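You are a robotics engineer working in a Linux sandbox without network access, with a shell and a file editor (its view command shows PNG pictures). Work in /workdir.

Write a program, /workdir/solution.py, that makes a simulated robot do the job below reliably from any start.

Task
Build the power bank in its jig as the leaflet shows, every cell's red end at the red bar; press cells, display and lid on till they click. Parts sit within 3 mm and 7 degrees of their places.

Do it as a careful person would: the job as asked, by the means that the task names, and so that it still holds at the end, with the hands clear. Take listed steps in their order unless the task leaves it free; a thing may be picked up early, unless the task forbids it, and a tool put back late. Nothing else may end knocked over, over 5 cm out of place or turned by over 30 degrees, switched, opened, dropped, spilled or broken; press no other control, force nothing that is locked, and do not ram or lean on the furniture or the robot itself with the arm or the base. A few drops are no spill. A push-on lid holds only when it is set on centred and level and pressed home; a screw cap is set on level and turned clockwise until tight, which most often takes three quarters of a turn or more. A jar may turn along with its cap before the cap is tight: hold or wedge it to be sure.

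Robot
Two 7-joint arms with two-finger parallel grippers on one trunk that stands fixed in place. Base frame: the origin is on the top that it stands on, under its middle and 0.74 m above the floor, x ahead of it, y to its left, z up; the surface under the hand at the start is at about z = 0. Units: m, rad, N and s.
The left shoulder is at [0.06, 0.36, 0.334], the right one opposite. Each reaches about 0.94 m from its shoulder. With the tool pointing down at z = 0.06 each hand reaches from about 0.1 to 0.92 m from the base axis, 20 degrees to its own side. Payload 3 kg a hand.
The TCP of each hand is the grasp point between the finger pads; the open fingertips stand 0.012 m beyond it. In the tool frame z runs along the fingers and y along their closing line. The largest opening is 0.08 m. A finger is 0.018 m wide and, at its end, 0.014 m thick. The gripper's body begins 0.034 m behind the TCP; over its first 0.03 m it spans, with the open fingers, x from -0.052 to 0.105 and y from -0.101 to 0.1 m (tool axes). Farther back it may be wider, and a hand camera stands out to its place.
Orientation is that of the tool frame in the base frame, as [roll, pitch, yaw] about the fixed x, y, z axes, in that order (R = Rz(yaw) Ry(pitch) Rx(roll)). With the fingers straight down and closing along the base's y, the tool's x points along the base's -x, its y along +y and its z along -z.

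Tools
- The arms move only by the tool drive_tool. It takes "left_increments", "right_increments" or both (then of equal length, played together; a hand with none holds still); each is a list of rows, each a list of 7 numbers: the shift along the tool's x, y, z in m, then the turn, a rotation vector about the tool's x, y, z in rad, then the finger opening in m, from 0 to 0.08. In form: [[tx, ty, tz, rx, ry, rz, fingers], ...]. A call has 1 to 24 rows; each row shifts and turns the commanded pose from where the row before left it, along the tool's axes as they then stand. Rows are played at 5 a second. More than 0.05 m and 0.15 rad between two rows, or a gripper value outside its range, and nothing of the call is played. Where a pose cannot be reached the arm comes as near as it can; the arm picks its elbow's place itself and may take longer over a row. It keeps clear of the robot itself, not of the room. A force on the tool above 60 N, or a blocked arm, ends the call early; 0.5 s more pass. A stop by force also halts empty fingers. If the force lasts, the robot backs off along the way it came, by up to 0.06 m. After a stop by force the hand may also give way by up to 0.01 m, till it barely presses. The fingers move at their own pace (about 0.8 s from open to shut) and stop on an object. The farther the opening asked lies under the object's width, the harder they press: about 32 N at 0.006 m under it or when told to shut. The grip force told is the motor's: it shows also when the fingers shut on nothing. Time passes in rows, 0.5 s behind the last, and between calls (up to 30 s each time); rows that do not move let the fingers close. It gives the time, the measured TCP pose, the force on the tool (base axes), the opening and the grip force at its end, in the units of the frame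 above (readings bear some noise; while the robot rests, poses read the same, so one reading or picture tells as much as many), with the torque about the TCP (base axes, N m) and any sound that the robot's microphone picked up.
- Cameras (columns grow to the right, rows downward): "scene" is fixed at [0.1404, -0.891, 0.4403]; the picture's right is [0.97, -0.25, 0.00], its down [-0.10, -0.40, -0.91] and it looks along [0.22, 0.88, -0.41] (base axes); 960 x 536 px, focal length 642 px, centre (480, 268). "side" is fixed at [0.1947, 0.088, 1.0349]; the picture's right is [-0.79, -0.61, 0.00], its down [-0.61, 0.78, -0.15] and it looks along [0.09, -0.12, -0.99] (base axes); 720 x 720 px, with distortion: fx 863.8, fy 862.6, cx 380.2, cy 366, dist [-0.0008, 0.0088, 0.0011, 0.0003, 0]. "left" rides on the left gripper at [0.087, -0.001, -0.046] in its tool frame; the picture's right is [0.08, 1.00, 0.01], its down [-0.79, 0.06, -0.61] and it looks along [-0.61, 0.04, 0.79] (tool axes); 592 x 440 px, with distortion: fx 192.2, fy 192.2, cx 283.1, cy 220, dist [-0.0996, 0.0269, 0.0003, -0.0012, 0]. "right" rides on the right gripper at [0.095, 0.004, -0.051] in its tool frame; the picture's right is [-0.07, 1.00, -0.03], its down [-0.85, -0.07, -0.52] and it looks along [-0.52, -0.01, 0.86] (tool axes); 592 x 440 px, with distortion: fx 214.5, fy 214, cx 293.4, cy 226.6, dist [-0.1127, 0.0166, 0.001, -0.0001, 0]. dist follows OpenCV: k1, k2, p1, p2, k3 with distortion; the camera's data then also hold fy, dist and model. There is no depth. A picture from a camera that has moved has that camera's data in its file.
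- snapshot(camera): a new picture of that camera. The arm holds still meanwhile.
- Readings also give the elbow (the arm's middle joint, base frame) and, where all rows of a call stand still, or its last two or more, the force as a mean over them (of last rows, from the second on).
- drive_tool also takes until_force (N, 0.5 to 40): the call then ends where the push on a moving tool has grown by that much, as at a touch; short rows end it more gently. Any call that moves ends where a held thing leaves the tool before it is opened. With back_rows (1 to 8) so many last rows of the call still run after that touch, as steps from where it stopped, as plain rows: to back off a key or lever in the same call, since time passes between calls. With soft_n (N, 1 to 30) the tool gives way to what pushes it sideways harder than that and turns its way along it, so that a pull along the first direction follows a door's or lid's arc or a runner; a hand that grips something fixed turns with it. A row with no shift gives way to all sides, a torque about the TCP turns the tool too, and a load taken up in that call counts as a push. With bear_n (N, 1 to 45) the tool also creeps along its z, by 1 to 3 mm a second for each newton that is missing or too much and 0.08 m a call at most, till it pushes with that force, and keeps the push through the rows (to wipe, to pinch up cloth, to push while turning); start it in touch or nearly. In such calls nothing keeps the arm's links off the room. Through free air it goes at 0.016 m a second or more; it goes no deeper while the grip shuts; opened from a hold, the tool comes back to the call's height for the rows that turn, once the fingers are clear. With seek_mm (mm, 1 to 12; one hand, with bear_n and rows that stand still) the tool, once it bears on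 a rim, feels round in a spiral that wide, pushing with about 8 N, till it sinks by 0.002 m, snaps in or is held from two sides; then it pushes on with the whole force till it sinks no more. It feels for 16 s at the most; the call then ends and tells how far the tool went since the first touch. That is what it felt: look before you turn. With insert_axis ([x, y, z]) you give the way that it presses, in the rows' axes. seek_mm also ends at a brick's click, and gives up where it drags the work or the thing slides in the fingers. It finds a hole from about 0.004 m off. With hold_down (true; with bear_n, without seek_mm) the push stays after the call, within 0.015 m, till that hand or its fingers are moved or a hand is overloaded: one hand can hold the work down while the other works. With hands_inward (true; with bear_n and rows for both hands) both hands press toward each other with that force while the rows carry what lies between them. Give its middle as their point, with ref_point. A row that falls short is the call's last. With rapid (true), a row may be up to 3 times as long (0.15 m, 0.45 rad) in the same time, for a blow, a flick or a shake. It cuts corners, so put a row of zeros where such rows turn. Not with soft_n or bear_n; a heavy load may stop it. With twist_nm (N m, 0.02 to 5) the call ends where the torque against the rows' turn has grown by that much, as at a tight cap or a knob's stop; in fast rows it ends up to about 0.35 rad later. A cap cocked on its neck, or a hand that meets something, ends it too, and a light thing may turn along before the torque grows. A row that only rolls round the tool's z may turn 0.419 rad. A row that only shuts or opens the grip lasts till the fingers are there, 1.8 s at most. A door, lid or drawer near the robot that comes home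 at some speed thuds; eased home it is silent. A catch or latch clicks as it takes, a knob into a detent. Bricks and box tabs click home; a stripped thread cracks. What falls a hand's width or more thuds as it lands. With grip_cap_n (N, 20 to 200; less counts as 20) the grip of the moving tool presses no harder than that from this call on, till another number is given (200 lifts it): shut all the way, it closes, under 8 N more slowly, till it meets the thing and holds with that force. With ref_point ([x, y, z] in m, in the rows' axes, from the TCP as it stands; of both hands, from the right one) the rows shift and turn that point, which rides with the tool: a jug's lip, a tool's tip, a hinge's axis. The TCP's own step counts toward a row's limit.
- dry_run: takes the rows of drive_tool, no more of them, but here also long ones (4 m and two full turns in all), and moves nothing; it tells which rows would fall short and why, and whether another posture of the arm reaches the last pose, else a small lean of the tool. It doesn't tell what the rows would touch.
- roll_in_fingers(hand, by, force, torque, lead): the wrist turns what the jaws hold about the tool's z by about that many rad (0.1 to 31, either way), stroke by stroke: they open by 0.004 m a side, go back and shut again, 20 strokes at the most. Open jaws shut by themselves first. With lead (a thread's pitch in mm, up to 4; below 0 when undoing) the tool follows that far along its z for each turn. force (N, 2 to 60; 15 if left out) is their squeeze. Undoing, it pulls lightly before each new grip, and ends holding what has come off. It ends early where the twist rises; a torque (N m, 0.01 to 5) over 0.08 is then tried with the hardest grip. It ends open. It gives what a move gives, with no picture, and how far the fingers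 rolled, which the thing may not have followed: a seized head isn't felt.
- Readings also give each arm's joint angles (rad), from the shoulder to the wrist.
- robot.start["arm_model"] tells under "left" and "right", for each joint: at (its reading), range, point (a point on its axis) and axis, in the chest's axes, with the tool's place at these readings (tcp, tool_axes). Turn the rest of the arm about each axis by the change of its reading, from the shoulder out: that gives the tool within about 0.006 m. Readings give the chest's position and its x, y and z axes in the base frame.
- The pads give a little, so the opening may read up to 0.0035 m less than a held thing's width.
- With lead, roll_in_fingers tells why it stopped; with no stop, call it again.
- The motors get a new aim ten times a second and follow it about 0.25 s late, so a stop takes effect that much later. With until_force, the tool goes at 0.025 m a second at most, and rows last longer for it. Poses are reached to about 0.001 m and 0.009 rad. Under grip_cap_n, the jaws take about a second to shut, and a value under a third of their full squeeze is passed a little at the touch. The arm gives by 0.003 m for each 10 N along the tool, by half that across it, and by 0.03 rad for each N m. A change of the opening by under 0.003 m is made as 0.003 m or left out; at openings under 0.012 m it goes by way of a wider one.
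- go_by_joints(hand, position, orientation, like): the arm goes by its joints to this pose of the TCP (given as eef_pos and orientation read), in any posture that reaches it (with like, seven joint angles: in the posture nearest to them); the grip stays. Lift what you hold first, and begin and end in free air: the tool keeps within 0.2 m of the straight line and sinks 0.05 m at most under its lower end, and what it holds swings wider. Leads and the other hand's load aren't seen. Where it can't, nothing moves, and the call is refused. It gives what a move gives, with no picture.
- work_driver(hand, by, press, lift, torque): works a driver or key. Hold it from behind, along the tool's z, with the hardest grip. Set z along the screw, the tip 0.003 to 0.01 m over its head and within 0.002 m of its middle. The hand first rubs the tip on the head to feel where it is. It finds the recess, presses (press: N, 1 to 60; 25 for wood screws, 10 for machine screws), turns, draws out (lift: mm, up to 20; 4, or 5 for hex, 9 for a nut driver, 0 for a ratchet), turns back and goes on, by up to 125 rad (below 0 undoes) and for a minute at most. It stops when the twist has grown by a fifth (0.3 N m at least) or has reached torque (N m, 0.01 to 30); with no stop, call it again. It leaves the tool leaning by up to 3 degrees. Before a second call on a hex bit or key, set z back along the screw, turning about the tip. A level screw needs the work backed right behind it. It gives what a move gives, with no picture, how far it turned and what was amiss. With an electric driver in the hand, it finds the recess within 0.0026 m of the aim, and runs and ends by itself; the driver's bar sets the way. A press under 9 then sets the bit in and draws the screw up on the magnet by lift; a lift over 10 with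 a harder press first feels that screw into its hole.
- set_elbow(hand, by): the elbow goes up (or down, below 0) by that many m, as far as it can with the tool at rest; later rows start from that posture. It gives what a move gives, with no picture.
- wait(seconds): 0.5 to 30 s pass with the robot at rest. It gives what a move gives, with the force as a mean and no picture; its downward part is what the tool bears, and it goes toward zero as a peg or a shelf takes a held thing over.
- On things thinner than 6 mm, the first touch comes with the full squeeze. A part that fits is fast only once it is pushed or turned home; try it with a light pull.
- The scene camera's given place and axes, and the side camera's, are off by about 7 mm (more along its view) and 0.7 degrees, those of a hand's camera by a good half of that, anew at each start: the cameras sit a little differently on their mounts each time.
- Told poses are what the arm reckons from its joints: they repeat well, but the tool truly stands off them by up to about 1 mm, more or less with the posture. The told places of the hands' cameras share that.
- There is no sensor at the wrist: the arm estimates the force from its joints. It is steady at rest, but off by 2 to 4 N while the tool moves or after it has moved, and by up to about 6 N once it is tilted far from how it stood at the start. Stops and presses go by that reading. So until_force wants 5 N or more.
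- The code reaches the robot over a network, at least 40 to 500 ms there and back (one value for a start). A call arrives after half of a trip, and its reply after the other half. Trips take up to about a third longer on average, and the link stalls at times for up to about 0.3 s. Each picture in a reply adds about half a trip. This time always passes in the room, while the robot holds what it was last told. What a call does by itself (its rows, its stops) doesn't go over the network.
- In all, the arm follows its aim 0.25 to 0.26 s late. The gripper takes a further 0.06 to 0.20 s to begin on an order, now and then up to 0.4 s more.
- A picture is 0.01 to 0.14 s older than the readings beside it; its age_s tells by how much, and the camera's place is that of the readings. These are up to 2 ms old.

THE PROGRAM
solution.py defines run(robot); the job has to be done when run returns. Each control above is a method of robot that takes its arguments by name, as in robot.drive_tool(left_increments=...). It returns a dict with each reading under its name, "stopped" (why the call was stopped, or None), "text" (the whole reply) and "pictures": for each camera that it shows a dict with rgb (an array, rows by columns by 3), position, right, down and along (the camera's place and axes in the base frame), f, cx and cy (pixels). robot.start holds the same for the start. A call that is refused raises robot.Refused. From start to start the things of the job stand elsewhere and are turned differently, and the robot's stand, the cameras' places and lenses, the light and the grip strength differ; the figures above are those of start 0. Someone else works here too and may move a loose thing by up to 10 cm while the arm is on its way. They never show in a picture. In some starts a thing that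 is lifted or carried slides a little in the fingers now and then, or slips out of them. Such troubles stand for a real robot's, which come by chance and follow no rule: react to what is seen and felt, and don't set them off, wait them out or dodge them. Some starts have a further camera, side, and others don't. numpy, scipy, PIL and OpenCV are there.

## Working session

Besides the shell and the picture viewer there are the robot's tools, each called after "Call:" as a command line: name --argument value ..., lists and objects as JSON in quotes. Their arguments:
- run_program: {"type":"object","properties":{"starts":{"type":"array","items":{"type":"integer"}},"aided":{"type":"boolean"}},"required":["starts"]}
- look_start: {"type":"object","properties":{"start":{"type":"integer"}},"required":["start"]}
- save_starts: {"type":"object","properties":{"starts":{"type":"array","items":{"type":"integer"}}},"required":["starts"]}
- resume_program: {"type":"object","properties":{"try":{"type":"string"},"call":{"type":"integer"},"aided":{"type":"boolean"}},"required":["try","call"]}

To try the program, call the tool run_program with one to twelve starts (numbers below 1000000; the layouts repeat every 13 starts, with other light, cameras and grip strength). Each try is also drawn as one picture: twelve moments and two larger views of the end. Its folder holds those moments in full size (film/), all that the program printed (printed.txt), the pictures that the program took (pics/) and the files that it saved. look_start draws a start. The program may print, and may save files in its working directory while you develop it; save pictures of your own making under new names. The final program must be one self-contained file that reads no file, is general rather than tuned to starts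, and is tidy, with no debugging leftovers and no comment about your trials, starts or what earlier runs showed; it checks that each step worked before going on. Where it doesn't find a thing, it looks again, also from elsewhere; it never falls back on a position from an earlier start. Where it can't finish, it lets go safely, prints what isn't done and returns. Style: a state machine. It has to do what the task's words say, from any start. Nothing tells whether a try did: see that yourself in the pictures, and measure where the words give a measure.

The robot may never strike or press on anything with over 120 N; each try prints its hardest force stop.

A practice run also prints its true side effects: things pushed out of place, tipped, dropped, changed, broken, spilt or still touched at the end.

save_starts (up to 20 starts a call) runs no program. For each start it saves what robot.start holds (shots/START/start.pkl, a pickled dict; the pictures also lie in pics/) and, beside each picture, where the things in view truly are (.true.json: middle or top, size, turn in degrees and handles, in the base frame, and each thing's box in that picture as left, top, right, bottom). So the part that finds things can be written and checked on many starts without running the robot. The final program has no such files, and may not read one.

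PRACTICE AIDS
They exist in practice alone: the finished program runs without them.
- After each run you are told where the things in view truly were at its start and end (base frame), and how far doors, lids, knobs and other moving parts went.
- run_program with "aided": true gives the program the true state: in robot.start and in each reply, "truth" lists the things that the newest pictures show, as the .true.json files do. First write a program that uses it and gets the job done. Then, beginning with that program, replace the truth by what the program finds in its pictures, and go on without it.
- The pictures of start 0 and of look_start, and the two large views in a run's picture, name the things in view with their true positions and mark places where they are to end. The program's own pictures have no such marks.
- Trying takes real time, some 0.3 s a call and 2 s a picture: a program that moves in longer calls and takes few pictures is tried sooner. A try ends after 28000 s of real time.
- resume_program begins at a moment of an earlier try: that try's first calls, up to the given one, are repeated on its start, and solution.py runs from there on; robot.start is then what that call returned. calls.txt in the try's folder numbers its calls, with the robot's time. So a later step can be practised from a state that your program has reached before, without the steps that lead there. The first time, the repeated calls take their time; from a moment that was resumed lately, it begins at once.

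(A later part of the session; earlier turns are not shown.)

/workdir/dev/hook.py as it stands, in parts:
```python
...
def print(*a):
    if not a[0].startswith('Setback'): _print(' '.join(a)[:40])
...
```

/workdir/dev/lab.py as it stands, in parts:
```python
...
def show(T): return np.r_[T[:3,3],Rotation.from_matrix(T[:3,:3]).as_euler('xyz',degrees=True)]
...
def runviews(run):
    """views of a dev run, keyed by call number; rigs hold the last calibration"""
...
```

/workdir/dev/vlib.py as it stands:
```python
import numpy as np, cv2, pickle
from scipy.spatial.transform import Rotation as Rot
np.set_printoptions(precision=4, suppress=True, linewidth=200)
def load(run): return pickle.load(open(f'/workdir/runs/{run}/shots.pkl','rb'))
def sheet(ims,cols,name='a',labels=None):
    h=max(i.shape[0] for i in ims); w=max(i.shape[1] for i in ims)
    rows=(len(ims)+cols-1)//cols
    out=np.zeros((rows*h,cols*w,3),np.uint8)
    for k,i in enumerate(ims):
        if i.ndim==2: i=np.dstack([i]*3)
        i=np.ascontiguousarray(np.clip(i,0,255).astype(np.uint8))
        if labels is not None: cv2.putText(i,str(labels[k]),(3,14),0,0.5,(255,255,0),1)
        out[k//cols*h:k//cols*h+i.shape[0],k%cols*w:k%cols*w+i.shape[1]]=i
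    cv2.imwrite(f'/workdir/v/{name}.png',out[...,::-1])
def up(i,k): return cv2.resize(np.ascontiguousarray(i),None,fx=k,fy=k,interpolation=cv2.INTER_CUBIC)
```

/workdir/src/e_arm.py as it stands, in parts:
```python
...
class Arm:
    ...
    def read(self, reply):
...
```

Call:
run_program --starts '[4,5,0,8,11,12]' --aided true

```text
start 4: the program ran to its end; ended at 469 s after 313 calls; force stops 0; side effects: pb board is still touched; picture: runs/013_start4/film.png
truly, at the start (base frame, m): power bank shell middle [0.461, -0.002, 0.002], turned -88.0 degrees; red contact bar middle [0.491, 0.217, 0.003], turned -91.0 degrees; black contact bar middle [0.449, 0.218, 0.003], turned -91.0 degrees; power bank board middle [0.375, -0.154, 0.007], turned -91.0 degrees; port plate middle [0.238, -0.165, 0.005], turned -1.0 degrees; cell strap middle [0.298, -0.2, 0.003], turned -91.0 degrees; lamp reflector middle [0.218, -0.211, 0.0], turned -79.0 degrees; power button middle [0.23, 0.073, -0.003], turned 102.0 degrees; round cell middle [0.427, 0.36, 0.0], turned -126.0 degrees; round cell middle [0.375, 0.22, 0.004], turned -91.0 degrees; round cell middle [0.374, 0.165, 0.004], turned -91.0 degrees; round cell middle [0.277, 0.347, -0.001], turned -131.0 degrees; round cell middle [0.27, 0.221, 0.004], turned -91.0 degrees; round cell middle [0.269, 0.167, 0.004], turned -91.0 degrees; charge display middle [0.144, -0.16, -0.005], turned 96.0 degrees; power bank lid middle [0.388, -0.332, 0.008], turned 13.0 degrees
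truly, at the end (base frame, m): power bank shell middle [0.302, 0.011, 0.011], turned -91.0 degrees; red contact bar middle [0.339, 0.035, 0.01], turned -91.0 degrees; black contact bar middle [0.267, 0.036, 0.01], turned -91.0 degrees; power bank board middle [0.301, -0.059, 0.013], turned -91.0 degrees; port plate middle [0.238, -0.165, 0.005], turned -1.0 degrees; cell strap middle [0.298, -0.2, 0.003], turned -91.0 degrees; lamp reflector middle [0.218, -0.211, 0.0], turned -79.0 degrees; power button middle [0.23, 0.073, -0.003], turned 102.0 degrees; round cell middle [0.427, 0.36, 0.0], turned -126.0 degrees; round cell middle [0.375, 0.22, 0.004], turned -91.0 degrees; round cell middle [0.374, 0.165, 0.004], turned -91.0 degrees; round cell middle [0.277, 0.347, -0.001], turned -131.0 degrees; round cell middle [0.27, 0.221, 0.004], turned -91.0 degrees; round cell middle [0.269, 0.167, 0.004], turned -91.0 degrees; charge display middle [0.144, -0.16, -0.005], turned 96.0 degrees; power bank lid middle [0.388, -0.332, 0.008], turned 13.0 degrees
Not done: board, port plate, cell, cell,

start 5: the program ran to its end; ended at 410 s after 303 calls; force stops 0; side effects: pb shell is still touched; pb board is still touched; picture: runs/013_start5/film.png
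truly, at the start (base frame, m): power bank shell middle [0.447, 0.035, 0.003], turned -90.0 degrees; red contact bar middle [0.463, 0.232, 0.004], turned -89.0 degrees; black contact bar middle [0.425, 0.232, 0.004], turned -89.0 degrees; power bank board middle [0.369, -0.146, 0.008], turned -89.0 degrees; port plate middle [0.245, -0.16, 0.006], turned 1.0 degrees; cell strap middle [0.301, -0.19, 0.004], turned -89.0 degrees; lamp reflector middle [0.147, -0.118, -0.003], turned 91.0 degrees; power button middle [0.213, -0.077, -0.001], turned 84.0 degrees; round cell middle [0.318, 0.368, 0.001], turned 147.0 degrees; round cell middle [0.358, 0.231, 0.005], turned -89.0 degrees; round cell middle [0.338, 0.141, 0.003], turned -115.0 degrees; round cell middle [0.181, 0.272, 0.001], turned 61.0 degrees; round cell middle [0.066, 0.14, 0.001], turned -91.0 degrees; round cell middle [0.164, 0.041, 0.001], turned 68.0 degrees; charge display middle [0.368, -0.072, -0.003], turned -166.0 degrees; power bank lid middle [0.395, -0.324, 0.008], turned 145.0 degrees
truly, at the end (base frame, m): power bank shell middle [0.293, 0.02, 0.011], turned -89.0 degrees; red contact bar middle [0.325, 0.043, 0.01], turned -89.0 degrees; black contact bar middle [0.26, 0.043, 0.01], turned -89.0 degrees; power bank board middle [0.294, -0.044, 0.014], turned -89.0 degrees; port plate middle [0.245, -0.16, 0.006], turned 1.0 degrees; cell strap middle [0.301, -0.19, 0.004], turned -89.0 degrees; lamp reflector middle [0.147, -0.118, -0.003], turned 91.0 degrees; power button middle [0.213, -0.077, -0.001], turned 84.0 degrees; round cell middle [0.318, 0.368, 0.001], turned 147.0 degrees; round cell middle [0.358, 0.231, 0.005], turned -89.0 degrees; round cell middle [0.338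, 0.141, 0.003], turned -115.0 degrees; round cell middle [0.181, 0.272, 0.001], turned 61.0 degrees; round cell middle [0.066, 0.14, 0.001], turned -91.0 degrees; round cell middle [0.164, 0.041, 0.001], turned 68.0 degrees; charge display middle [0.368, -0.072, -0.003], turned -166.0 degrees; power bank lid middle [0.395, -0.324, 0.008], turned 145.0 degrees
Not done: board, port plate, cell, cell,

start 0: the program ran to its end; ended at 775 s after 405 calls; force stops 1, the hardest at 60 N; side effects: pb bar red is still touched; pb bar black is still touched; pb cell5 is still touched; picture: runs/013_start0/film.png
truly, at the start (base frame, m): power bank shell middle [0.453, -0.061, 0.011], turned -91.0 degrees; red contact bar middle [0.451, 0.163, 0.012], turned -84.0 degrees; black contact bar middle [0.412, 0.158, 0.012], turned -84.0 degrees; power bank board middle [0.391, -0.222, 0.016], turned -84.0 degrees; port plate middle [0.264, -0.249, 0.014], turned 6.0 degrees; cell strap middle [0.325, -0.274, 0.012], turned -84.0 degrees; lamp reflector middle [0.248, -0.212, 0.009], turned 105.0 degrees; power button middle [0.35, -0.374, 0.007], turned 166.0 degrees; round cell middle [0.392, 0.309, 0.009], turned -90.0 degrees; round cell middle [0.343, 0.151, 0.013], turned -84.0 degrees; round cell middle [0.402, 0.038, 0.009], turned 116.0 degrees; round cell middle [0.232, 0.288, 0.009], turned 134.0 degrees; round cell middle [0.245, 0.14, 0.013], turned -84.0 degrees; round cell middle [0.209, 0.057, 0.013], turned 17.0 degrees; charge display middle [0.344, -0.456, 0.005], turned 12.0 degrees; power bank lid middle [0.282, -0.073, 0.022], turned -166.0 degrees
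truly, at the end (base frame, m): power bank shell middle [0.298, -0.066, 0.019], turned -84.0 degrees; red contact bar middle [0.33, -0.038, 0.018], turned -84.0 degrees; black contact bar middle [0.262, -0.046, 0.018], turned -84.0 degrees; power bank board middle [0.305, -0.131, 0.022], turned -83.0 degrees; port plate middle [0.308, -0.155, 0.02], turned -84.0 degrees; cell strap middle [0.325, -0.274, 0.012], turned -84.0 degrees; lamp reflector middle [0.248, -0.212, 0.009], turned 105.0 degrees; power button middle [0.35, -0.374, 0.007], turned 166.0 degrees; round cell middle [0.392, 0.309, 0.009], turned -90.0 degrees; round cell middle [0.343, 0.151, 0.013], turned -84.0 degrees; round cell middle [0.402, 0.038, 0.009], turned 116.0 degrees; round cell middle [0.232, 0.288, 0.009], turned 134.0 degrees; round cell middle [0.244, 0.14, 0.013], turned -84.0 degrees; round cell middle [0.289, 0.013, 0.026], turned -83.0 degrees; charge display middle [0.344, -0.456, 0.005], turned 12.0 degrees; power bank lid middle [0.132, -0.125, 0.014], turned -80.0 degrees
Not done: cell, cell, cell, cell, cell,

start 8: the program ran to its end; ended at 810 s after 658 calls; force stops 6, the hardest at 193 N; side effects: kp leaflet was pushed out of place; kp leaflet is still touched; picture: runs/013_start8/film.png
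truly, at the start (base frame, m): power bank shell middle [0.457, -0.075, 0.008], turned -90.0 degrees; red contact bar middle [0.525, 0.123, 0.009], turned -95.0 degrees; black contact bar middle [0.483, 0.127, 0.009], turned -95.0 degrees; power bank board middle [0.383, -0.238, 0.013], turned -95.0 degrees; port plate middle [0.245, -0.24, 0.011], turned -5.0 degrees; cell strap middle [0.303, -0.279, 0.009], turned -95.0 degrees; lamp reflector middle [0.434, -0.415, 0.001], turned -93.0 degrees; power button middle [0.548, -0.295, 0.003], turned -126.0 degrees; round cell middle [0.467, 0.279, 0.005], turned 49.0 degrees; round cell middle [0.409, 0.134, 0.01], turned -95.0 degrees; round cell middle [0.404, 0.079, 0.01], turned -95.0 degrees; round cell middle [0.337, 0.289, 0.005], turned -75.0 degrees; round cell middle [0.123, 0.15, 0.005], turned 18.0 degrees; round cell middle [0.187, 0.078, 0.005], turned 16.0 degrees; power bank lid middle [0.26, -0.411, 0.014], turned -57.0 degrees; leaflet middle [0.643, 0.011, 0.129], turned -94.0 degrees
truly, at the end (base frame, m): power bank shell middle [0.322, -0.071, 0.016], turned -95.0 degrees; red contact bar middle [0.38, -0.049, 0.005], turned -100.0 degrees; black contact bar middle [0.288, -0.043, 0.015], turned -95.0 degrees; power bank board middle [0.316, -0.14, 0.019], turned -94.0 degrees; port plate middle [0.314, -0.166, 0.017], turned -95.0 degrees; cell strap middle [0.325, -0.045, 0.027], turned -95.0 degrees; lamp reflector middle [0.434, -0.415, 0.001], turned -93.0 degrees; power button middle [0.548, -0.295, 0.003], turned -126.0 degrees; round cell middle [0.319, -0.103, 0.016], turned -95.0 degrees; round cell middle [0.327, -0.01, 0.016], turned -95.0 degrees; round cell middle [0.329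, 0.014, 0.016], turned -95.0 degrees; round cell middle [0.321, -0.08, 0.016], turned -95.0 degrees; round cell middle [0.323, -0.057, 0.016], turned -95.0 degrees; round cell middle [0.325, -0.033, 0.016], turned -95.0 degrees; power bank lid middle [0.26, -0.411, 0.014], turned -57.0 degrees; leaflet middle [0.699, 0.548, 0.13], turned -95.0 degrees
Not done: display, reflector, button, li

start 11: the program ran to its end; ended at 887 s after 784 calls; force stops 0; side effects: none; picture: runs/013_start11/film.png
truly, at the start (base frame, m): power bank shell middle [0.397, 0.016, 0.005], turned -94.0 degrees; red contact bar middle [0.463, 0.221, 0.006], turned -88.0 degrees; black contact bar middle [0.424, 0.22, 0.006], turned -88.0 degrees; power bank board middle [0.371, -0.157, 0.01], turned -88.0 degrees; port plate middle [0.244, -0.174, 0.008], turned 2.0 degrees; cell strap middle [0.302, -0.204, 0.006], turned -88.0 degrees; lamp reflector middle [0.163, 0.02, -0.001], turned 74.0 degrees; power button middle [0.323, -0.316, 0.001], turned -66.0 degrees; round cell middle [0.449, 0.36, 0.003], turned -162.0 degrees; round cell middle [0.355, 0.219, 0.007], turned -88.0 degrees; round cell middle [0.356, 0.168, 0.007], turned -88.0 degrees; round cell middle [0.29, 0.291, 0.007], turned 5.0 degrees; round cell middle [0.112, 0.11, 0.003], turned -16.0 degrees; round cell middle [0.258, 0.165, 0.007], turned -88.0 degrees; charge display middle [0.362, -0.353, -0.001], turned -120.0 degrees; power bank lid middle [0.453, -0.199, 0.019], turned -88.0 degrees
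truly, at the end (base frame, m): power bank shell middle [0.293, 0.007, 0.013], turned -88.0 degrees; red contact bar middle [0.326, 0.031, 0.012], turned -88.0 degrees; black contact bar middle [0.259, 0.03, 0.012], turned -89.0 degrees; power bank board middle [0.295, -0.059, 0.016], turned -90.0 degrees; port plate middle [0.296, -0.082, 0.014], turned -88.0 degrees; cell strap middle [0.293, 0.031, 0.023], turned -88.0 degrees; lamp reflector middle [0.311, -0.069, 0.017], turned 106.0 degrees; power button middle [0.279, -0.048, 0.022], turned -4.0 degrees; round cell middle [0.294, -0.024, 0.013], turned -89.0 degrees; round cell middle [0.292, 0.042, 0.013], turned -88.0 degrees; round cell middle [0.292, 0.063, 0.013], turned -88.0 degrees; round cell middle [0.294, -0.002, 0.013], turned -88.0 degrees; round cell middle [0.293, 0.02, 0.013], turned -88.0 degrees; charge display middle [0.303, -0.048, 0.017], turned -88.0 degrees; power bank lid middle [0.293, 0.007, 0.028], turned -89.0 degrees; thumb screw middle [0.321, 0.449, 0.007], turned -77.0 degrees

start 12: the program ran to its end; ended at 624 s after 442 calls; force stops 0; side effects: pb shell is still touched; pb cell2 is still touched; picture: runs/013_start12/film.png
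truly, at the start (base frame, m): power bank shell middle [0.424, -0.042, 0.009], turned -93.0 degrees; red contact bar middle [0.398, 0.198, 0.01], turned -81.0 degrees; black contact bar middle [0.359, 0.192, 0.01], turned -81.0 degrees; power bank board middle [0.391, -0.264, 0.014], turned -82.0 degrees; port plate middle [0.267, -0.294, 0.012], turned 8.0 degrees; cell strap middle [0.328, -0.317, 0.01], turned -82.0 degrees; lamp reflector middle [0.353, -0.44, 0.003], turned 93.0 degrees; power button middle [0.171, -0.243, 0.005], turned -107.0 degrees; round cell middle [0.284, 0.233, 0.011], turned -81.0 degrees; round cell middle [0.291, 0.182, 0.011], turned -81.0 degrees; round cell middle [0.234, 0.121, 0.011], turned 91.0 degrees; round cell middle [0.187, 0.218, 0.011], turned -81.0 degrees; round cell middle [0.092, 0.105, 0.007], turned -132.0 degrees; round cell middle [0.18, -0.154, 0.007], turned 156.0 degrees; charge display middle [0.335, -0.242, 0.007], turned 34.0 degrees; power bank lid middle [0.521, -0.371, 0.015], turned 7.0 degrees
truly, at the end (base frame, m): power bank shell middle [0.3, -0.081, 0.017], turned -84.0 degrees; red contact bar middle [0.331, -0.055, 0.016], turned -84.0 degrees; black contact bar middle [0.264, -0.062, 0.016], turned -84.0 degrees; power bank board middle [0.307, -0.146, 0.019], turned -85.0 degrees; port plate middle [0.309, -0.169, 0.018], turned -84.0 degrees; cell strap middle [0.328, -0.317, 0.01], turned -82.0 degrees; lamp reflector middle [0.353, -0.44, 0.003], turned 93.0 degrees; power button middle [0.171, -0.243, 0.005], turned -107.0 degrees; round cell middle [0.284, 0.233, 0.011], turned -81.0 degrees; round cell middle [0.291, 0.183, 0.011], turned -81.0 degrees; round cell middle [0.29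, 0.001, 0.031], turned -88.0 degrees; round cell middle [0.187, 0.218, 0.011], turned -81.0 degrees; round cell middle [0.092, 0.105, 0.007], turned -132.0 degrees; round cell middle [0.18, -0.154, 0.007], turned 156.0 degrees; charge display middle [0.335, -0.242, 0.007], turned 34.0 degrees; power bank lid middle [0.521, -0.371, 0.015], turned 7.0 degrees
Not done: cell, cell, cell, cell, cell,
```

```bash
cd /workdir && grep -v "sight\|home\|base \|dry" runs/013_start11/log.txt | cut -c1-130 | awk '/step 6/{s=1} /step 10/{s=0} !s'
```

```text
  scale 0.9875 level -6.20 missing [] [('leaflet', array([513.,  44.])), ('beyond', array([ 521., -496.]))] [292.86   6.25   1.7  
== step 0 shell call 118 t 259
  approach left grip 25 at -13 cost 0.4 drop 0.0 [398.  29.  12.] [-0.    0.   -3.22] [ 0.    0.   -3.11]
    [132] feel [-0.07  0.29  0.21] z 12.63 F [-0.3  2.2  2.6] gap 28.50
  grasp gap-width -1.29 hold [ -0.12  12.75 -18.67  -0.09   0.    89.94]
  bring hold change [ 0.    0.02 -0.    0.   -0.   -0.  ]
    [139] stopped in row 4 (left hand): the held thing left the tool; the commanded pose is now the measured one
  !! insert [139] the left arm was stopped: stopped in row 4 (left hand): the held thing left the tool; the commanded pose is now 
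  recover -> check
    verdict [0.74 0.99] [-0.56  0.21  0.16 -0.16  0.14  0.09]
== step 1 red bar call 147 t 291
  approach left grip 2 at -54 cost 2.7 drop 0.0 [461. 278.  23.] [-0.25 -0.01 -1.54] [-0.25 -0.01 -1.54]
    [160] feel [-0.46 -0.16  0.03] z 22.89 F [-1.2  2.6  1.1] gap 14.00
  grasp gap-width -1.27 hold [ 48.4   -0.05 -38.04   0.    14.2   -0.16]
  bring hold change [-0.13 -0.05  0.   -0.    0.    0.08]
    [172] feel [ 0.28  0.21 -0.07] z 28.57 F [ 2.9 -0.1  1.9] gap 1.00
    verdict [0.74 0.97] [ 0.2   0.08 -0.14 -0.03 -0.12  0.54]
== step 2 black bar call 181 t 334
  approach left grip 2 at 0 cost 0.1 drop 0.0 [424. 220.  22.] [-0.   -0.   -1.54] [ 0.   -0.   -1.54]
    [193] feel [ 0.31  0.03 -0.13] z 21.70 F [-0.8  2.3  2.3] gap 14.70
  grasp gap-width -1.27 hold [ -0.42  -0.01 -23.89  -0.     0.27   0.04]
  bring hold change [ 0.01 -0.02 -0.    0.    0.    0.03]
    [202] feel [ 0.18  0.2  -0.07] z 27.50 F [1.2 3.1 2.5] gap 1.00
    verdict [0.38 0.82] [-0.13 -0.15 -0.27  0.06  0.02  0.08]
== step 3 board call 211 t 368
  approach right grip 29 at 13 cost 0.1 drop 0.0 [ 363. -171.   22.] [ 0.  -0.   1.6] [ 0.  -0.   1.6]
    [226] feel [ 0.02  0.16 -0.46] z 21.12 F [0.4 1.1 1.4] gap 34.30
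  grasp gap-width -1.54 hold [ 13.02  -8.91 -16.77  -0.    -0.2  179.98]
  bring hold change [ 0.02  0.03  0.   -0.    0.    0.06]
    [235] feel [0.26 0.2  1.9 ] z 28.72 F [-0.2  0.2  2.4] gap 27.00
    [237] the right tool went since the first touch: [-0.0008, 0.0005, -0.0001]
    [237] seek [-0.53  0.8   1.1 ] z 27.92 F [  9.5 -11.7   9.6] gap 27.00
    [239] feel [-0.43  0.6   0.9 ] z 27.72 F [  9.2 -13.2  13.3] gap 27.00
    verdict [1.43 0.67] [ 0.34 -0.45  0.02  0.12  0.08 -1.52]
== step 4 port plate call 248 t 434
  approach right grip 2 at 0 cost 0.6 drop 0.0 [ 244. -174.   25.] [0.  0.  1.6] [0.   0.   0.03]
    [261] feel [ 0.34 -0.36 -0.33] z 24.77 F [-1.8  0.6  1.4] gap 14.00
  grasp gap-width -1.27 hold [  0.07  -0.09 -26.79   0.02   0.   -90.07]
  bring hold change [-0.08 -0.11 -0.   -0.    0.    0.12]
    [271] feel [0.23 0.17 0.64] z 31.10 F [ 1.6 -1.1  2.2] gap 1.00
    verdict [0.43 0.65] [-0.31  0.11 -0.12 -0.   -0.17 -0.05]
== step 5 cell call 280 t 469
  approach left grip 65 at 0 cost 1.1 drop 6.6 [258. 165.  20.] [ 0.   -0.   -1.55] [ 0.   -0.   -1.54]
    [296] feel [-0.18 -0.51 -0.18] z 20.20 F [0.8 2.3 1.2] gap 72.00
  grasp gap-width -1.16 hold [ -0.21   0.34 -13.54   0.    -0.01  -0.26]
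  bring hold change [-0.03  0.08 -0.    0.   -0.   -0.03]
    [308] feel [ 0.62 -0.1   0.28] z 33.09 F [2.7 2.8 4.1] gap 62.80
    [315] feel [-0.61 -0.6   9.24] z 38.88 F [-0.6  3.   0.1] gap 21.70
    [316] feel [-0.73 -0.5   0.9 ] z 37.28 F [-1.3  1.8  5.8] gap 21.50
    [317] feel [-0.53 -0.5   1.61] z 35.48 F [-1.7  0.3  6.2] gap 21.50
    [318] heard: snap
    [318] feel [-0.53 -0.5   2.61] z 33.99 F [-0.3  2.3  8.1] gap 21.50
    [319] feel [-0.43 -0.7   5.01] z 33.89 F [-2.2  3.6 20.3] gap 21.50
    verdict [0.53 0.59] [-0.09  0.34  0.03 -0.16  0.    0.38]
== step 10 cell call 520 t 746
  approach left grip 65 at 0 cost 1.1 drop 6.6 [449. 360.  16.] [-0.   -0.   -2.81] [ 0.    0.   -1.55]
    [533] feel [-0.07 -0.15 -0.3 ] z 15.72 F [0.  0.8 0.8] gap 72.20
  grasp gap-width -0.96 hold [  0.12   0.39 -13.35   0.    -0.11  -0.23]
    [538] stopped in row 4 (left hand): the held thing left the tool; the commanded pose is now the measured one
  !! bring [538] the left arm was stopped: stopped in row 4 (left hand): the held thing left the tool; the commanded pose is now t
  recover -> next_step
== step 10 cell call 540 t 764
  search -> next_step
== step 10 cell call 552 t 775
  approach left grip 65 at 0 cost 1.1 drop 6.6 [447. 364.  16.] [ 0.    0.   -2.75] [ 0.    0.   -1.55]
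    [565] feel [-0.03 -0.09 -0.33] z 16.11 F [2.1 2.2 1.5] gap 72.50
  grasp gap-width -0.99 hold [ -0.5    0.18 -13.42   0.    -0.06  -0.11]
  bring hold change [-0.34  0.07 -0.    0.    0.   -0.24]
    [577] feel [-0.05 -0.21 -0.04] z 32.65 F [-1.7  3.1  3.6] gap 63.00
    [584] feel [-0.29 -0.29  9.11] z 38.75 F [0.6 3.7 1. ] gap 22.00
    [585] feel [ 0.02 -0.41  1.2 ] z 37.45 F [-1.   3.1  3.6] gap 22.20
    [586] feel [ 0.22 -1.01  1.9 ] z 35.65 F [-0.4  3.2  4.1] gap 22.00
    [587] heard: snap
    [587] feel [ 0.12 -0.01  2.6 ] z 33.85 F [-0.7  1.4  7.2] gap 22.00
    [588] feel [ 0.22 -0.01  5.1 ] z 33.85 F [-2.4  4.2 15.6] gap 22.00
    verdict [0.81 0.31] [-0.07  0.43 -0.11 -0.49  0.   -0.76]
== step 11 strap call 595 t 833
  approach right grip 18 at 0 cost 0.6 drop 0.7 [ 303. -204.   15.] [-0.    0.08  1.6 ] [0.  0.  1.6]
    [610] feel [ 0.13  0.07 -0.49] z 14.84 F [ 1.5 -0.3  1.3] gap 24.50
  grasp gap-width -1.17 hold [  0.39  -0.09 -10.91  -0.    -0.21   0.05]
    [616] TRUTH off [ 0.5   0.13 -1.34] tilt 1
  bring hold change [-0.15 -0.01 -0.    0.    0.    0.12]
    [618] TRUTH off [ 0.37  0.31 -1.44] tilt 1
    [619] feel [0.44 0.12 0.49] z 33.76 F [0.3 0.5 0. ] gap 16.30
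    verdict [0.71 0.64] [-0.12 -0.29 -0.52  0.01 -0.01  0.16]
== step 12 display call 628 t 868
  approach right grip 26 at 0 cost 0.4 drop 1.6 [ 362. -353.   13.] [0.   0.   1.05] [0.   0.   1.61]
    [641] feel [-0.16  0.66 -0.15] z 12.43 F [0.7 1.4 2. ] gap 31.20
  grasp gap-width -1.11 hold [  0.29   0.   -19.01  -0.    -0.04   0.03]
  bring hold change [-0.01  0.   -0.   -0.   -0.    0.05]
    [653] feel [0.29 0.22 0.35] z 32.61 F [1.1 0.6 2.7] gap 24.30
    [660] heard: snap
    [660] feel [0.51 0.83 5.17] z 34.71 F [1.5 1.  2.3] gap 0.00
    [661] feel [0.8  0.38 1.9 ] z 34.11 F [1.  1.7 6.2] gap 0.00
    [662] feel [0.9  0.78 4.  ] z 33.71 F [-0.4  1.4 13.6] gap 0.00
    verdict [0.59 0.98] [-0.32 -0.23  0.4   0.06 -0.02  0.07]
== step 13 reflector call 669 t 914
  approach left grip 15 at 0 cost 1.2 drop 0.0 [164.  23.  13.] [-0.22  0.13 -2.09] [-0.25 -0.01 -1.54]
    [685] feel [ 0.23 -0.42  0.3 ] z 13.09 F [0.9 1.1 0.4] gap 22.00
  grasp gap-width -1.61 hold [ -1.74  -0.   -19.46  12.18  -7.62 121.68]
  bring hold change [-0.01 -0.02  0.   -0.   -0.    0.01]
    [694] feel [ 0.17 -0.14  0.77] z 31.71 F [-2.3  2.2  0.4] gap 13.00
    verdict [0.49 0.87] [-0.4  -0.19 -0.11  0.01 -0.17  0.  ]
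== step 14 button call 703 t 949
  approach right grip 11 at 0 cost 0.4 drop 0.0 [ 323. -317.   13.] [ 0. -0. -0.] [0.   0.   1.07]
    [718] feel [0.2  0.31 0.14] z 13.15 F [-0.3 -1.2  2.6] gap 17.00
  grasp gap-width -2.16 hold [  0.15  -0.11 -19.69   0.    -0.01  -0.  ]
  bring hold change [-0.02  0.   -0.   -0.   -0.   -0.  ]
    [728] feel [ 0.52 -0.06 -0.24] z 34.08 F [0.5 1.1 4.4] gap 8.50
    verdict [0.4  0.93] [ 0.07  0.39  0.01  0.01  0.02 -0.  ]
== step 15 lid call 737 t 987
  approach right grip 14 at 0 cost 1.1 drop 0.0 [ 453. -202.   34.] [0.25 0.01 1.6 ] [0.25 0.01 1.6 ]
    [750] feel [0.22 0.82 0.01] z 34.28 F [-0.2  0.3 -0.7] gap 25.50
  grasp gap-width -0.43 hold [  -3.69    0.14  -29.75   -0.    -14.58 -179.77]
  bring hold change [-0.13 -0.04  0.   -0.    0.    0.11]
    [761] feel [0.03 0.4  0.97] z 44.20 F [0.1 1.6 1. ] gap 13.00
    [768] feel [0.04 0.72 5.98] z 55.56 F [1.7 1.6 0.7] gap 0.00
    [769] feel [0.16 0.89 2.4 ] z 55.46 F [0.9 0.7 5.6] gap 0.00
    [770] feel [0.16 0.99 4.9 ] z 55.46 F [-0.4  0.5 13. ] gap 0.00
    [771] feel [0.16 1.09 7.3 ] z 55.36 F [-1.6 -1.1 18.7] gap 0.00
    [772] feel [0.26 1.19 9.7 ] z 55.26 F [-3.2 -3.6 26.8] gap 0.00
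    [773] feel [ 0.26  1.29 12.1 ] z 55.16 F [-4.2 -5.5 32.2] gap 0.00
    [774] heard: snap
    [774] feel [-0.34  1.69 13.4 ] z 53.96 F [-8.2 -5.1 34.6] gap 0.00
    [775] feel [-0.34  1.69 15.9 ] z 53.96 F [-10.8  -9.4  45. ] gap 0.00
    verdict [0.78 0.8 ] [-0.6  -0.04 -0.26 -0.15  0.04 -0.14]
== step 16  call 782 t 1045
  finish -> None
```

```bash
cd /workdir && awk '/step 12/{s=1} s' runs/013_start8/log.txt | cut -c1-220 | head -30; head -1 runs/013_start8/log.txt; awk '/step 1 /{s=1} /step 2 /{s=0} s' runs/013_start8/log.txt | cut -c1-200
```

```text
== step 12 display call 620 t 917
    [628] stops so far: 1, the hardest at 193 N / stopped in row 5 (left hand): the force on the tool passed its limit at 193 N (the readings are from after the stop); the commanded pose is now the measured one
  !! approach [628] the left arm was stopped: stopped in row 5 (left hand): the force on the tool passed its limit at 193 N (the readings are from after the stop); the commanded pose is now the measured one
    [629] stops so far: 1, the hardest at 193 N
  recover -> next_step
== step 12 display call 629 t 923
    [630] dry left hand would fall short: row 8, 9 (row 8: joint 1, 2 at its end (1 is at the shoulder); short by 0.022 m and 0.105 rad; another posture of the arm reaches the last pose)
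    [633] stops so far: 1, the hardest at 193 N
    [634] stops so far: 2, the hardest at 193 N / stopped in row 3 (left hand): the force on the tool passed its limit at 61 N (the readings are from after the stop); the commanded pose is now the measured one
  !! approach [634] the left arm was stopped: stopped in row 3 (left hand): the force on the tool passed its limit at 61 N (the readings are from after the stop); the commanded pose is now the measured one
    [635] stops so far: 2, the hardest at 193 N
  recover -> next_step
== step 12 display call 635 t 930
    [638] stops so far: 3, the hardest at 193 N / stopped in row 23 (left hand): the force on the tool passed its limit at 80 N (the readings are from after the stop); the commanded pose is now the measured one
  !! approach [638] the left arm was stopped: stopped in row 23 (left hand): the force on the tool passed its limit at 80 N (the readings are from after the stop); the commanded pose is now the measured one
    [639] stops so far: 3, the hardest at 193 N
  recover -> next_step
== step 12 display call 639 t 936
    [640] dry left hand would fall short: row 6, 7 (row 6: joint 1, 2 at its end (1 is at the shoulder); short by 0.08 m and 0.0 rad; another posture of the arm reaches the last pose)
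    [643] stops so far: 4, the hardest at 193 N / stopped in row 5 (left hand): the force on the tool passed its limit at 60 N (the readings are from after the stop); the commanded pose is now the measured one
  !! approach [643] the left arm was stopped: stopped in row 5 (left hand): the force on the tool passed its limit at 60 N (the readings are from after the stop); the commanded pose is now the measured one
    [644] stops so far: 4, the hardest at 193 N
  recover -> next_step
== step 12 display call 644 t 939
    [645] dry left hand would fall short: row 5 (row 5: joint 3, 7 at its end (1 is at the shoulder); short by 0.011 m and 0.017 rad; another posture of the arm reaches the last pose)
    [648] stops so far: 4, the hardest at 193 N
    [649] stops so far: 5, the hardest at 193 N / stopped in row 3 (left hand): the force on the tool passed its limit at 75 N (the readings are from after the stop); the commanded pose is now the measured one
  !! approach [649] the left arm was stopped: stopped in row 3 (left hand): the force on the tool passed its limit at 75 N (the readings are from after the stop); the commanded pose is now the measured one
    [650] stops so far: 5, the hardest at 193 N
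  recover -> next_step
  scale 1.0609 level -4.21 missing [] [('leaflet', array([546.,  19.])), ('beyond', array([ 500., -589.]))] [322.16 -69.96   4.28  -0.     0.   -94.91]
== step 1 red bar call 149 t 282
    sight [155, 158] [-0.27 -0.25 -0.06 -0.   -0.    0.22] [0.96 0.92] foot 4.35
    sight [155, 158, 161] [-0.08 -0.01 -0.12  0.   -0.    0.01] [0.96 0.92 0.95] foot 4.23
    home 2 [ 0.04 -0.38  0.08  1.51 -4.11 -1.93]
  approach left grip 2 at -54 cost 2.2 drop 0.0 [524. 181.  24.] [-0.04 -0.42 -1.66] [ 0.   -0.   -1.66]
    [164] feel [ 0.35 -0.27  0.09] z 24.01 F [-1.7  0.5  0.3] gap 14.50
  grasp gap-width -0.74 hold [ 57.07  -5.1  -24.7  -23.48   0.22   0.19]
    [170] TRUTH off [-0.39  2.12 -0.59] tilt 24
  bring hold change [ 0.01 -0.04  0.   -0.    0.    0.02]
    home 4 [-0.5  -0.15 -0.26  4.45 -0.62 -2.21]
    [175] TRUTH off [-0.08  1.71 -0.35] tilt 24
    [176] feel [ 1.3  -0.45  4.31] z 35.28 F [-0.2 -1.   1.1] gap 1.30
    [177] TRUTH off [-0.69  2.4  -1.91] tilt 27
    [178] the left tool went since the first touch: [0.0011, 0.0004, -0.0009]
    [178] seek [ 2.1  -0.25  3.22] z 34.19 F [-4.   2.2 10. ] gap 1.30
    [179] TRUTH off [-0.25  2.17 -0.89] tilt 27
    [180] feel [ 2.4  -0.35  3.32] z 34.29 F [-1.9  0.9  0.6] gap 1.30
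  !! insert [180] the red bar doesn't go in
  recover -> bring
    [184] TRUTH off [-0.23  2.21 -1.07] tilt 25
  bring hold change [ 0.02 -0.02  0.   -0.   -0.    0.02]
    home 2 [ 0.01  0.07  0.45 -2.19  1.98  1.41]
    [187] TRUTH off [ 0.    2.05 -0.33] tilt 25
    [188] feel [1.11 0.97 5.32] z 36.29 F [ 0.9 -0.8  0.3] gap 1.30
    [189] TRUTH off [-0.7   2.01 -0.37] tilt 26
    [190] the left tool went since the first touch: [0.0076, 0.0, -0.0043] / stopped in row 1 (left hand): it sank and bears again, or is held from two sides; the commanded pose is now the measured on
    [190] seek [ 9.5   0.26 -1.28] z 29.69 F [-1.7  1.1  4. ] gap 1.30
    [191] TRUTH off [-0.44  2.28 -0.81] tilt 25
    [192] feel [ 9.5   0.16 -1.28] z 29.69 F [-1.8  0.9  3.7] gap 1.30
    [193] TRUTH off [-0.32  2.25 -0.79] tilt 24
    base [198, 201] [ 0.28 -0.5  -0.05] 0.93
    verdict [0.19 0.02] [-0.12  0.01  0.03 -0.    0.1   0.01]
```

```bash
cd /workdir && cat > dev/t9.py <<'E'
exec(open('lab.py').read())
V,rigs=runviews('013_start8')
print([(t.kind,show(t.pose)) for t in V[max(V.S)].things if t.kind=='display'])
for n,s in V.S.items():
    c=[x for x in s['truth'] or [] if 'display' in x['name']]
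    if c: print(n,c[0]); break
for n in V.S:
    if n>620: print(n,show(V[n].tool))
E
cd dev && python t9.py
```

```text
[('display', array([533.45, 507.32,  -6.34,   0.  ,  -0.  ,  87.59]))]
626 [ 464.23  450.98   57.59 -179.63  -22.72   87.41]
```

View /workdir/runs/013_start8/film.png

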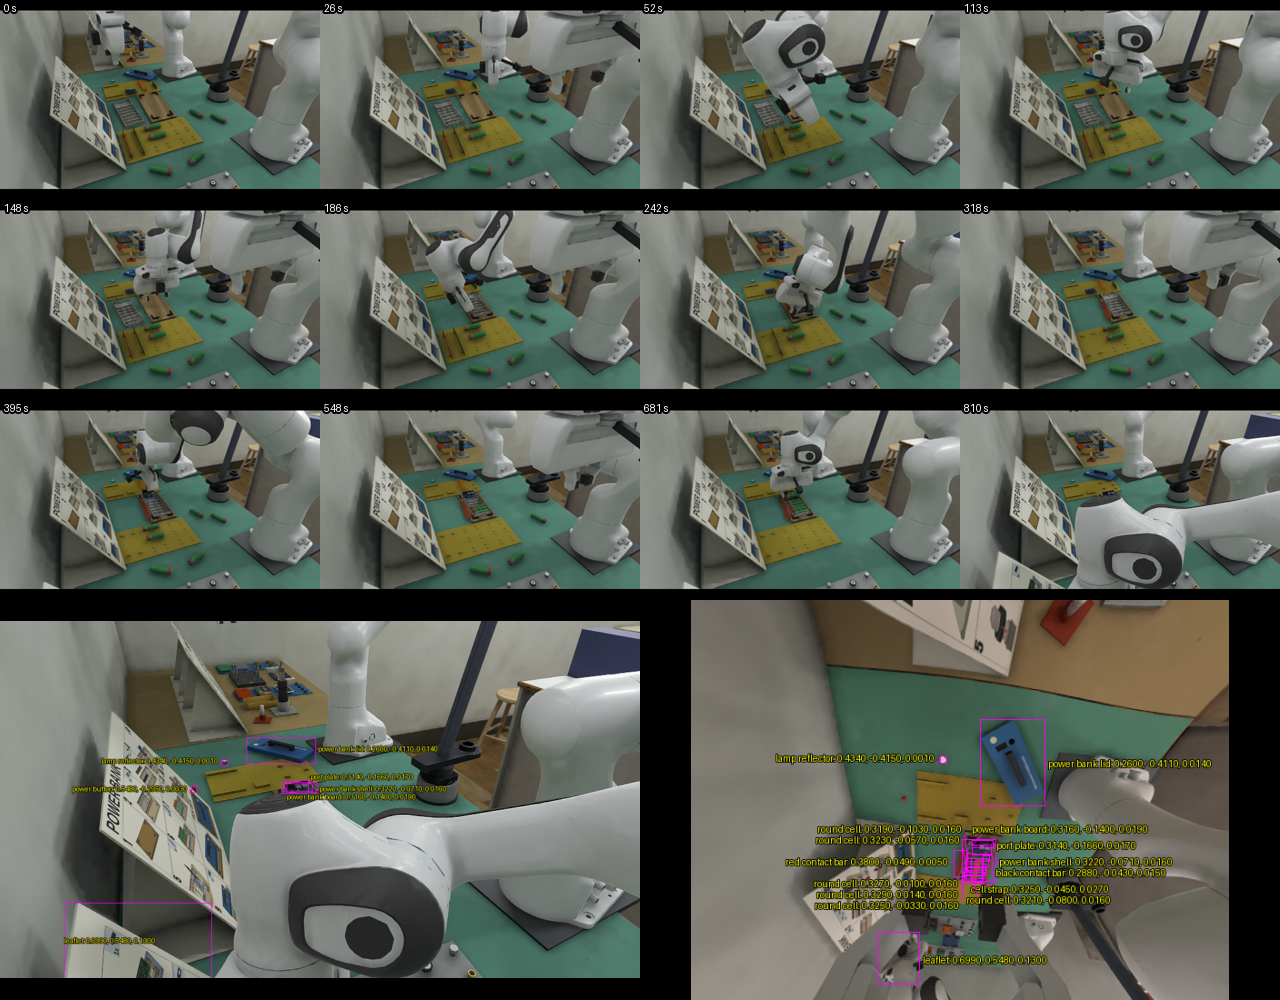

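```bash
cd /workdir
for k in 4 5; do awk '/step 3 /{s=1} s' runs/013_start$k/log.txt | grep -v "sight\|home\|recover\|bring hold" | cut -c1-120 | head -14; done;  for k in 0 12; do awk '/step 3 /{s=1} /step 4 /{s=0} /step 5 /{s=1} s' runs/013_start$k/log.txt | grep -v "sight\|home\|recover\|base" | cut -c1-120 | head -24; done; grep -h "left the tool" runs/013_*/log.txt | grep -c '!!'; grep -c TRUTH runs/013_*/log.txt
```

```text
== step 3 board call 221 t 423
  approach right grip 29 at 13 cost 0.1 drop 0.0 [ 365. -167.   19.] [ 0.   -0.    1.55] [-0.   -0.    1.55]
    [236] feel [-0.21  0.18 -0.18] z 18.51 F [-1.5  0.1 -0.4] gap 36.40
  grasp gap-width -1.47 hold [ 13.25  -9.52 -17.12   0.    -0.11 179.97]
    [246] feel [0.6  0.1  2.19] z 26.40 F [ 0.2 -0.5  1.3] gap 29.10
    [248] the right tool went since the first touch: [-0.0005, -0.0004, -0.0003]
    [248] seek [ 0.2  -0.3   1.59] z 25.79 F [-1.2 -1.9  8.2] gap 29.10
    [250] feel [ 0.3  -0.    1.89] z 26.09 F [ 0.9 -0.4  3.4] gap 29.10
  !! insert [250] the board doesn't go in
    [254] TRUTH off [-0.2  -0.22  2.96] tilt 5
    [258] TRUTH off [-0.89  0.36  3.47] tilt 5
    [259] feel [0.45 0.16 5.89] z 30.09 F [-0.5  0.4  0.3] gap 29.10
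    [260] TRUTH off [-0.15 -0.52  3.26] tilt 5
    [261] the right tool went since the first touch: [0.0001, -0.0004, -0.0018]
== step 3 board call 213 t 371
  approach right grip 29 at 13 cost 0.1 drop 0.0 [ 360. -159.   19.] [-0.   -0.    1.59] [-0.   -0.    1.59]
    [228] feel [-0.29  0.4   0.23] z 19.72 F [-0.4  0.   0.4] gap 34.20
  grasp gap-width -1.37 hold [ 12.35  -8.67 -16.81  -0.     0.16 179.85]
    [234] TRUTH off [-0.1  -0.18  1.5 ] tilt 2
    [238] TRUTH off [-1.39  0.47  1.11] tilt 2
    [239] feel [ 0.27 -0.56  2.76] z 27.46 F [-1.  -2.6  2.2] gap 26.40
    [240] TRUTH off [-1.36 -0.06  1.58] tilt 2
    [241] the right tool went since the first touch: [-0.0012, -0.0024, -0.001]
    [241] seek [-1.03 -2.95  1.76] z 26.46 F [2.2 4.7 4.8] gap 26.40
    [243] feel [-1.03 -3.05  1.87] z 26.56 F [-0.1  1.1  2. ] gap 26.40
  !! insert [243] the board doesn't go in
    [247] TRUTH off [-1.26 -0.29  1.49] tilt 1
    [251] TRUTH off [-1.49 -0.09  1.34] tilt 1
== step 3 board call 238 t 480
    [240] stops so far: 1, the hardest at 60 N
    [243] stops so far: 1, the hardest at 60 N
    [246] stops so far: 1, the hardest at 60 N
    [249] stops so far: 1, the hardest at 60 N
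    [251] stops so far: 1, the hardest at 60 N
  approach right grip 29 at 13 cost 0.3 drop 0.0 [ 384. -235.   27.] [ 0.   -0.    1.68] [-0.    0.    1.68]
    [252] stops so far: 1, the hardest at 60 N
    [252] feel [-0.25  0.34  0.48] z 27.89 F [ 0.3 -1.1 -0.7] gap 35.00
    [253] stops so far: 1, the hardest at 60 N
    [255] stops so far: 1, the hardest at 60 N
  grasp gap-width -1.09 hold [ 12.71  -8.87 -17.57   0.    -0.06 179.91]
    [257] stops so far: 1, the hardest at 60 N
  bring hold change [0.01 0.   0.   0.   0.   0.03]
    [259] stops so far: 1, the hardest at 60 N
    [260] stops so far: 1, the hardest at 60 N
    [261] stops so far: 1, the hardest at 60 N
    [262] stops so far: 1, the hardest at 60 N
    [264] stops so far: 1, the hardest at 60 N
    [264] feel [0.32 0.02 1.08] z 34.71 F [ 1.8 -1.3  1. ] gap 27.70
    [266] the right tool went since the first touch: [0.0008, -0.0002, 0.0] / stops so far: 1, the hardest at 60 N
    [266] seek [ 1.03 -0.07  0.7 ] z 34.32 F [-5.4 -0.5  9.5] gap 27.70
    [268] stops so far: 1, the hardest at 60 N
    [268] feel [1.03 0.03 0.6 ] z 34.22 F [-6.2 -2.8 12.5] gap 27.70
== step 3 board call 215 t 376
  approach right grip 29 at 13 cost 0.3 drop 0.0 [ 384. -277.   26.] [ 0.   -0.    1.72] [-0.    0.    1.67]
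    [230] feel [ 0.11  0.36 -0.09] z 25.68 F [ 1.5 -1.3 -0.1] gap 34.50
  grasp gap-width -1.35 hold [  11.71   -8.82  -16.9     0.     -0.12 -179.93]
  bring hold change [-0.14  0.03  0.    0.    0.    0.  ]
    [239] feel [0.1  0.31 1.57] z 32.49 F [ 1.2 -0.3  3.5] gap 27.00
    [241] the right tool went since the first touch: [0.0007, 0.0002, -0.0002]
    [241] seek [0.71 0.31 1.08] z 32.00 F [-2.  -4.   9.2] gap 27.00
    [243] feel [0.61 0.41 1.18] z 32.10 F [-1.   0.5  2.5] gap 27.00
  !! insert [243] the board doesn't go in
  bring hold change [-0.05  0.02  0.    0.    0.   -0.03]
    [250] feel [0.18 0.36 1.97] z 32.90 F [3.1 0.6 0.6] gap 27.00
    [252] the right tool went since the first touch: [0.0014, -0.0001, 0.0019]
    [252] seek [1.58 0.15 3.47] z 34.40 F [-2.3  0.7 -1.2] gap 27.00
    [254] feel [1.68 0.25 1.27] z 32.20 F [0.7 0.1 1.8] gap 26.90
  !! insert [254] the board doesn't go in
  bring hold change [-0.04  0.02  0.    0.    0.    0.  ]
    [262] feel [0.05 0.19 1.87] z 32.80 F [ 2.1 -1.   0.9] gap 27.00
    [264] the right tool went since the first touch: [-0.0008, 0.0002, -0.0003]
    [264] seek [-0.54  0.39  1.27] z 32.20 F [10.6 -2.4  7.1] gap 26.90
    [266] feel [-0.84  0.49  1.67] z 32.60 F [ 3.9 -1.4  3.2] gap 26.90
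  !! insert [266] the board doesn't go in
  bring hold change [ 0.01  0.02  0.    0.    0.   -0.03]
    [276] feel [-0.06  0.18  1.57] z 32.49 F [1.1 0.1 4.1] gap 27.00
2
runs/013_start0/log.txt:1
runs/013_start11/log.txt:2
runs/013_start12/log.txt:0
runs/013_start4/log.txt:25
runs/013_start5/log.txt:18
runs/013_start8/log.txt:12
```

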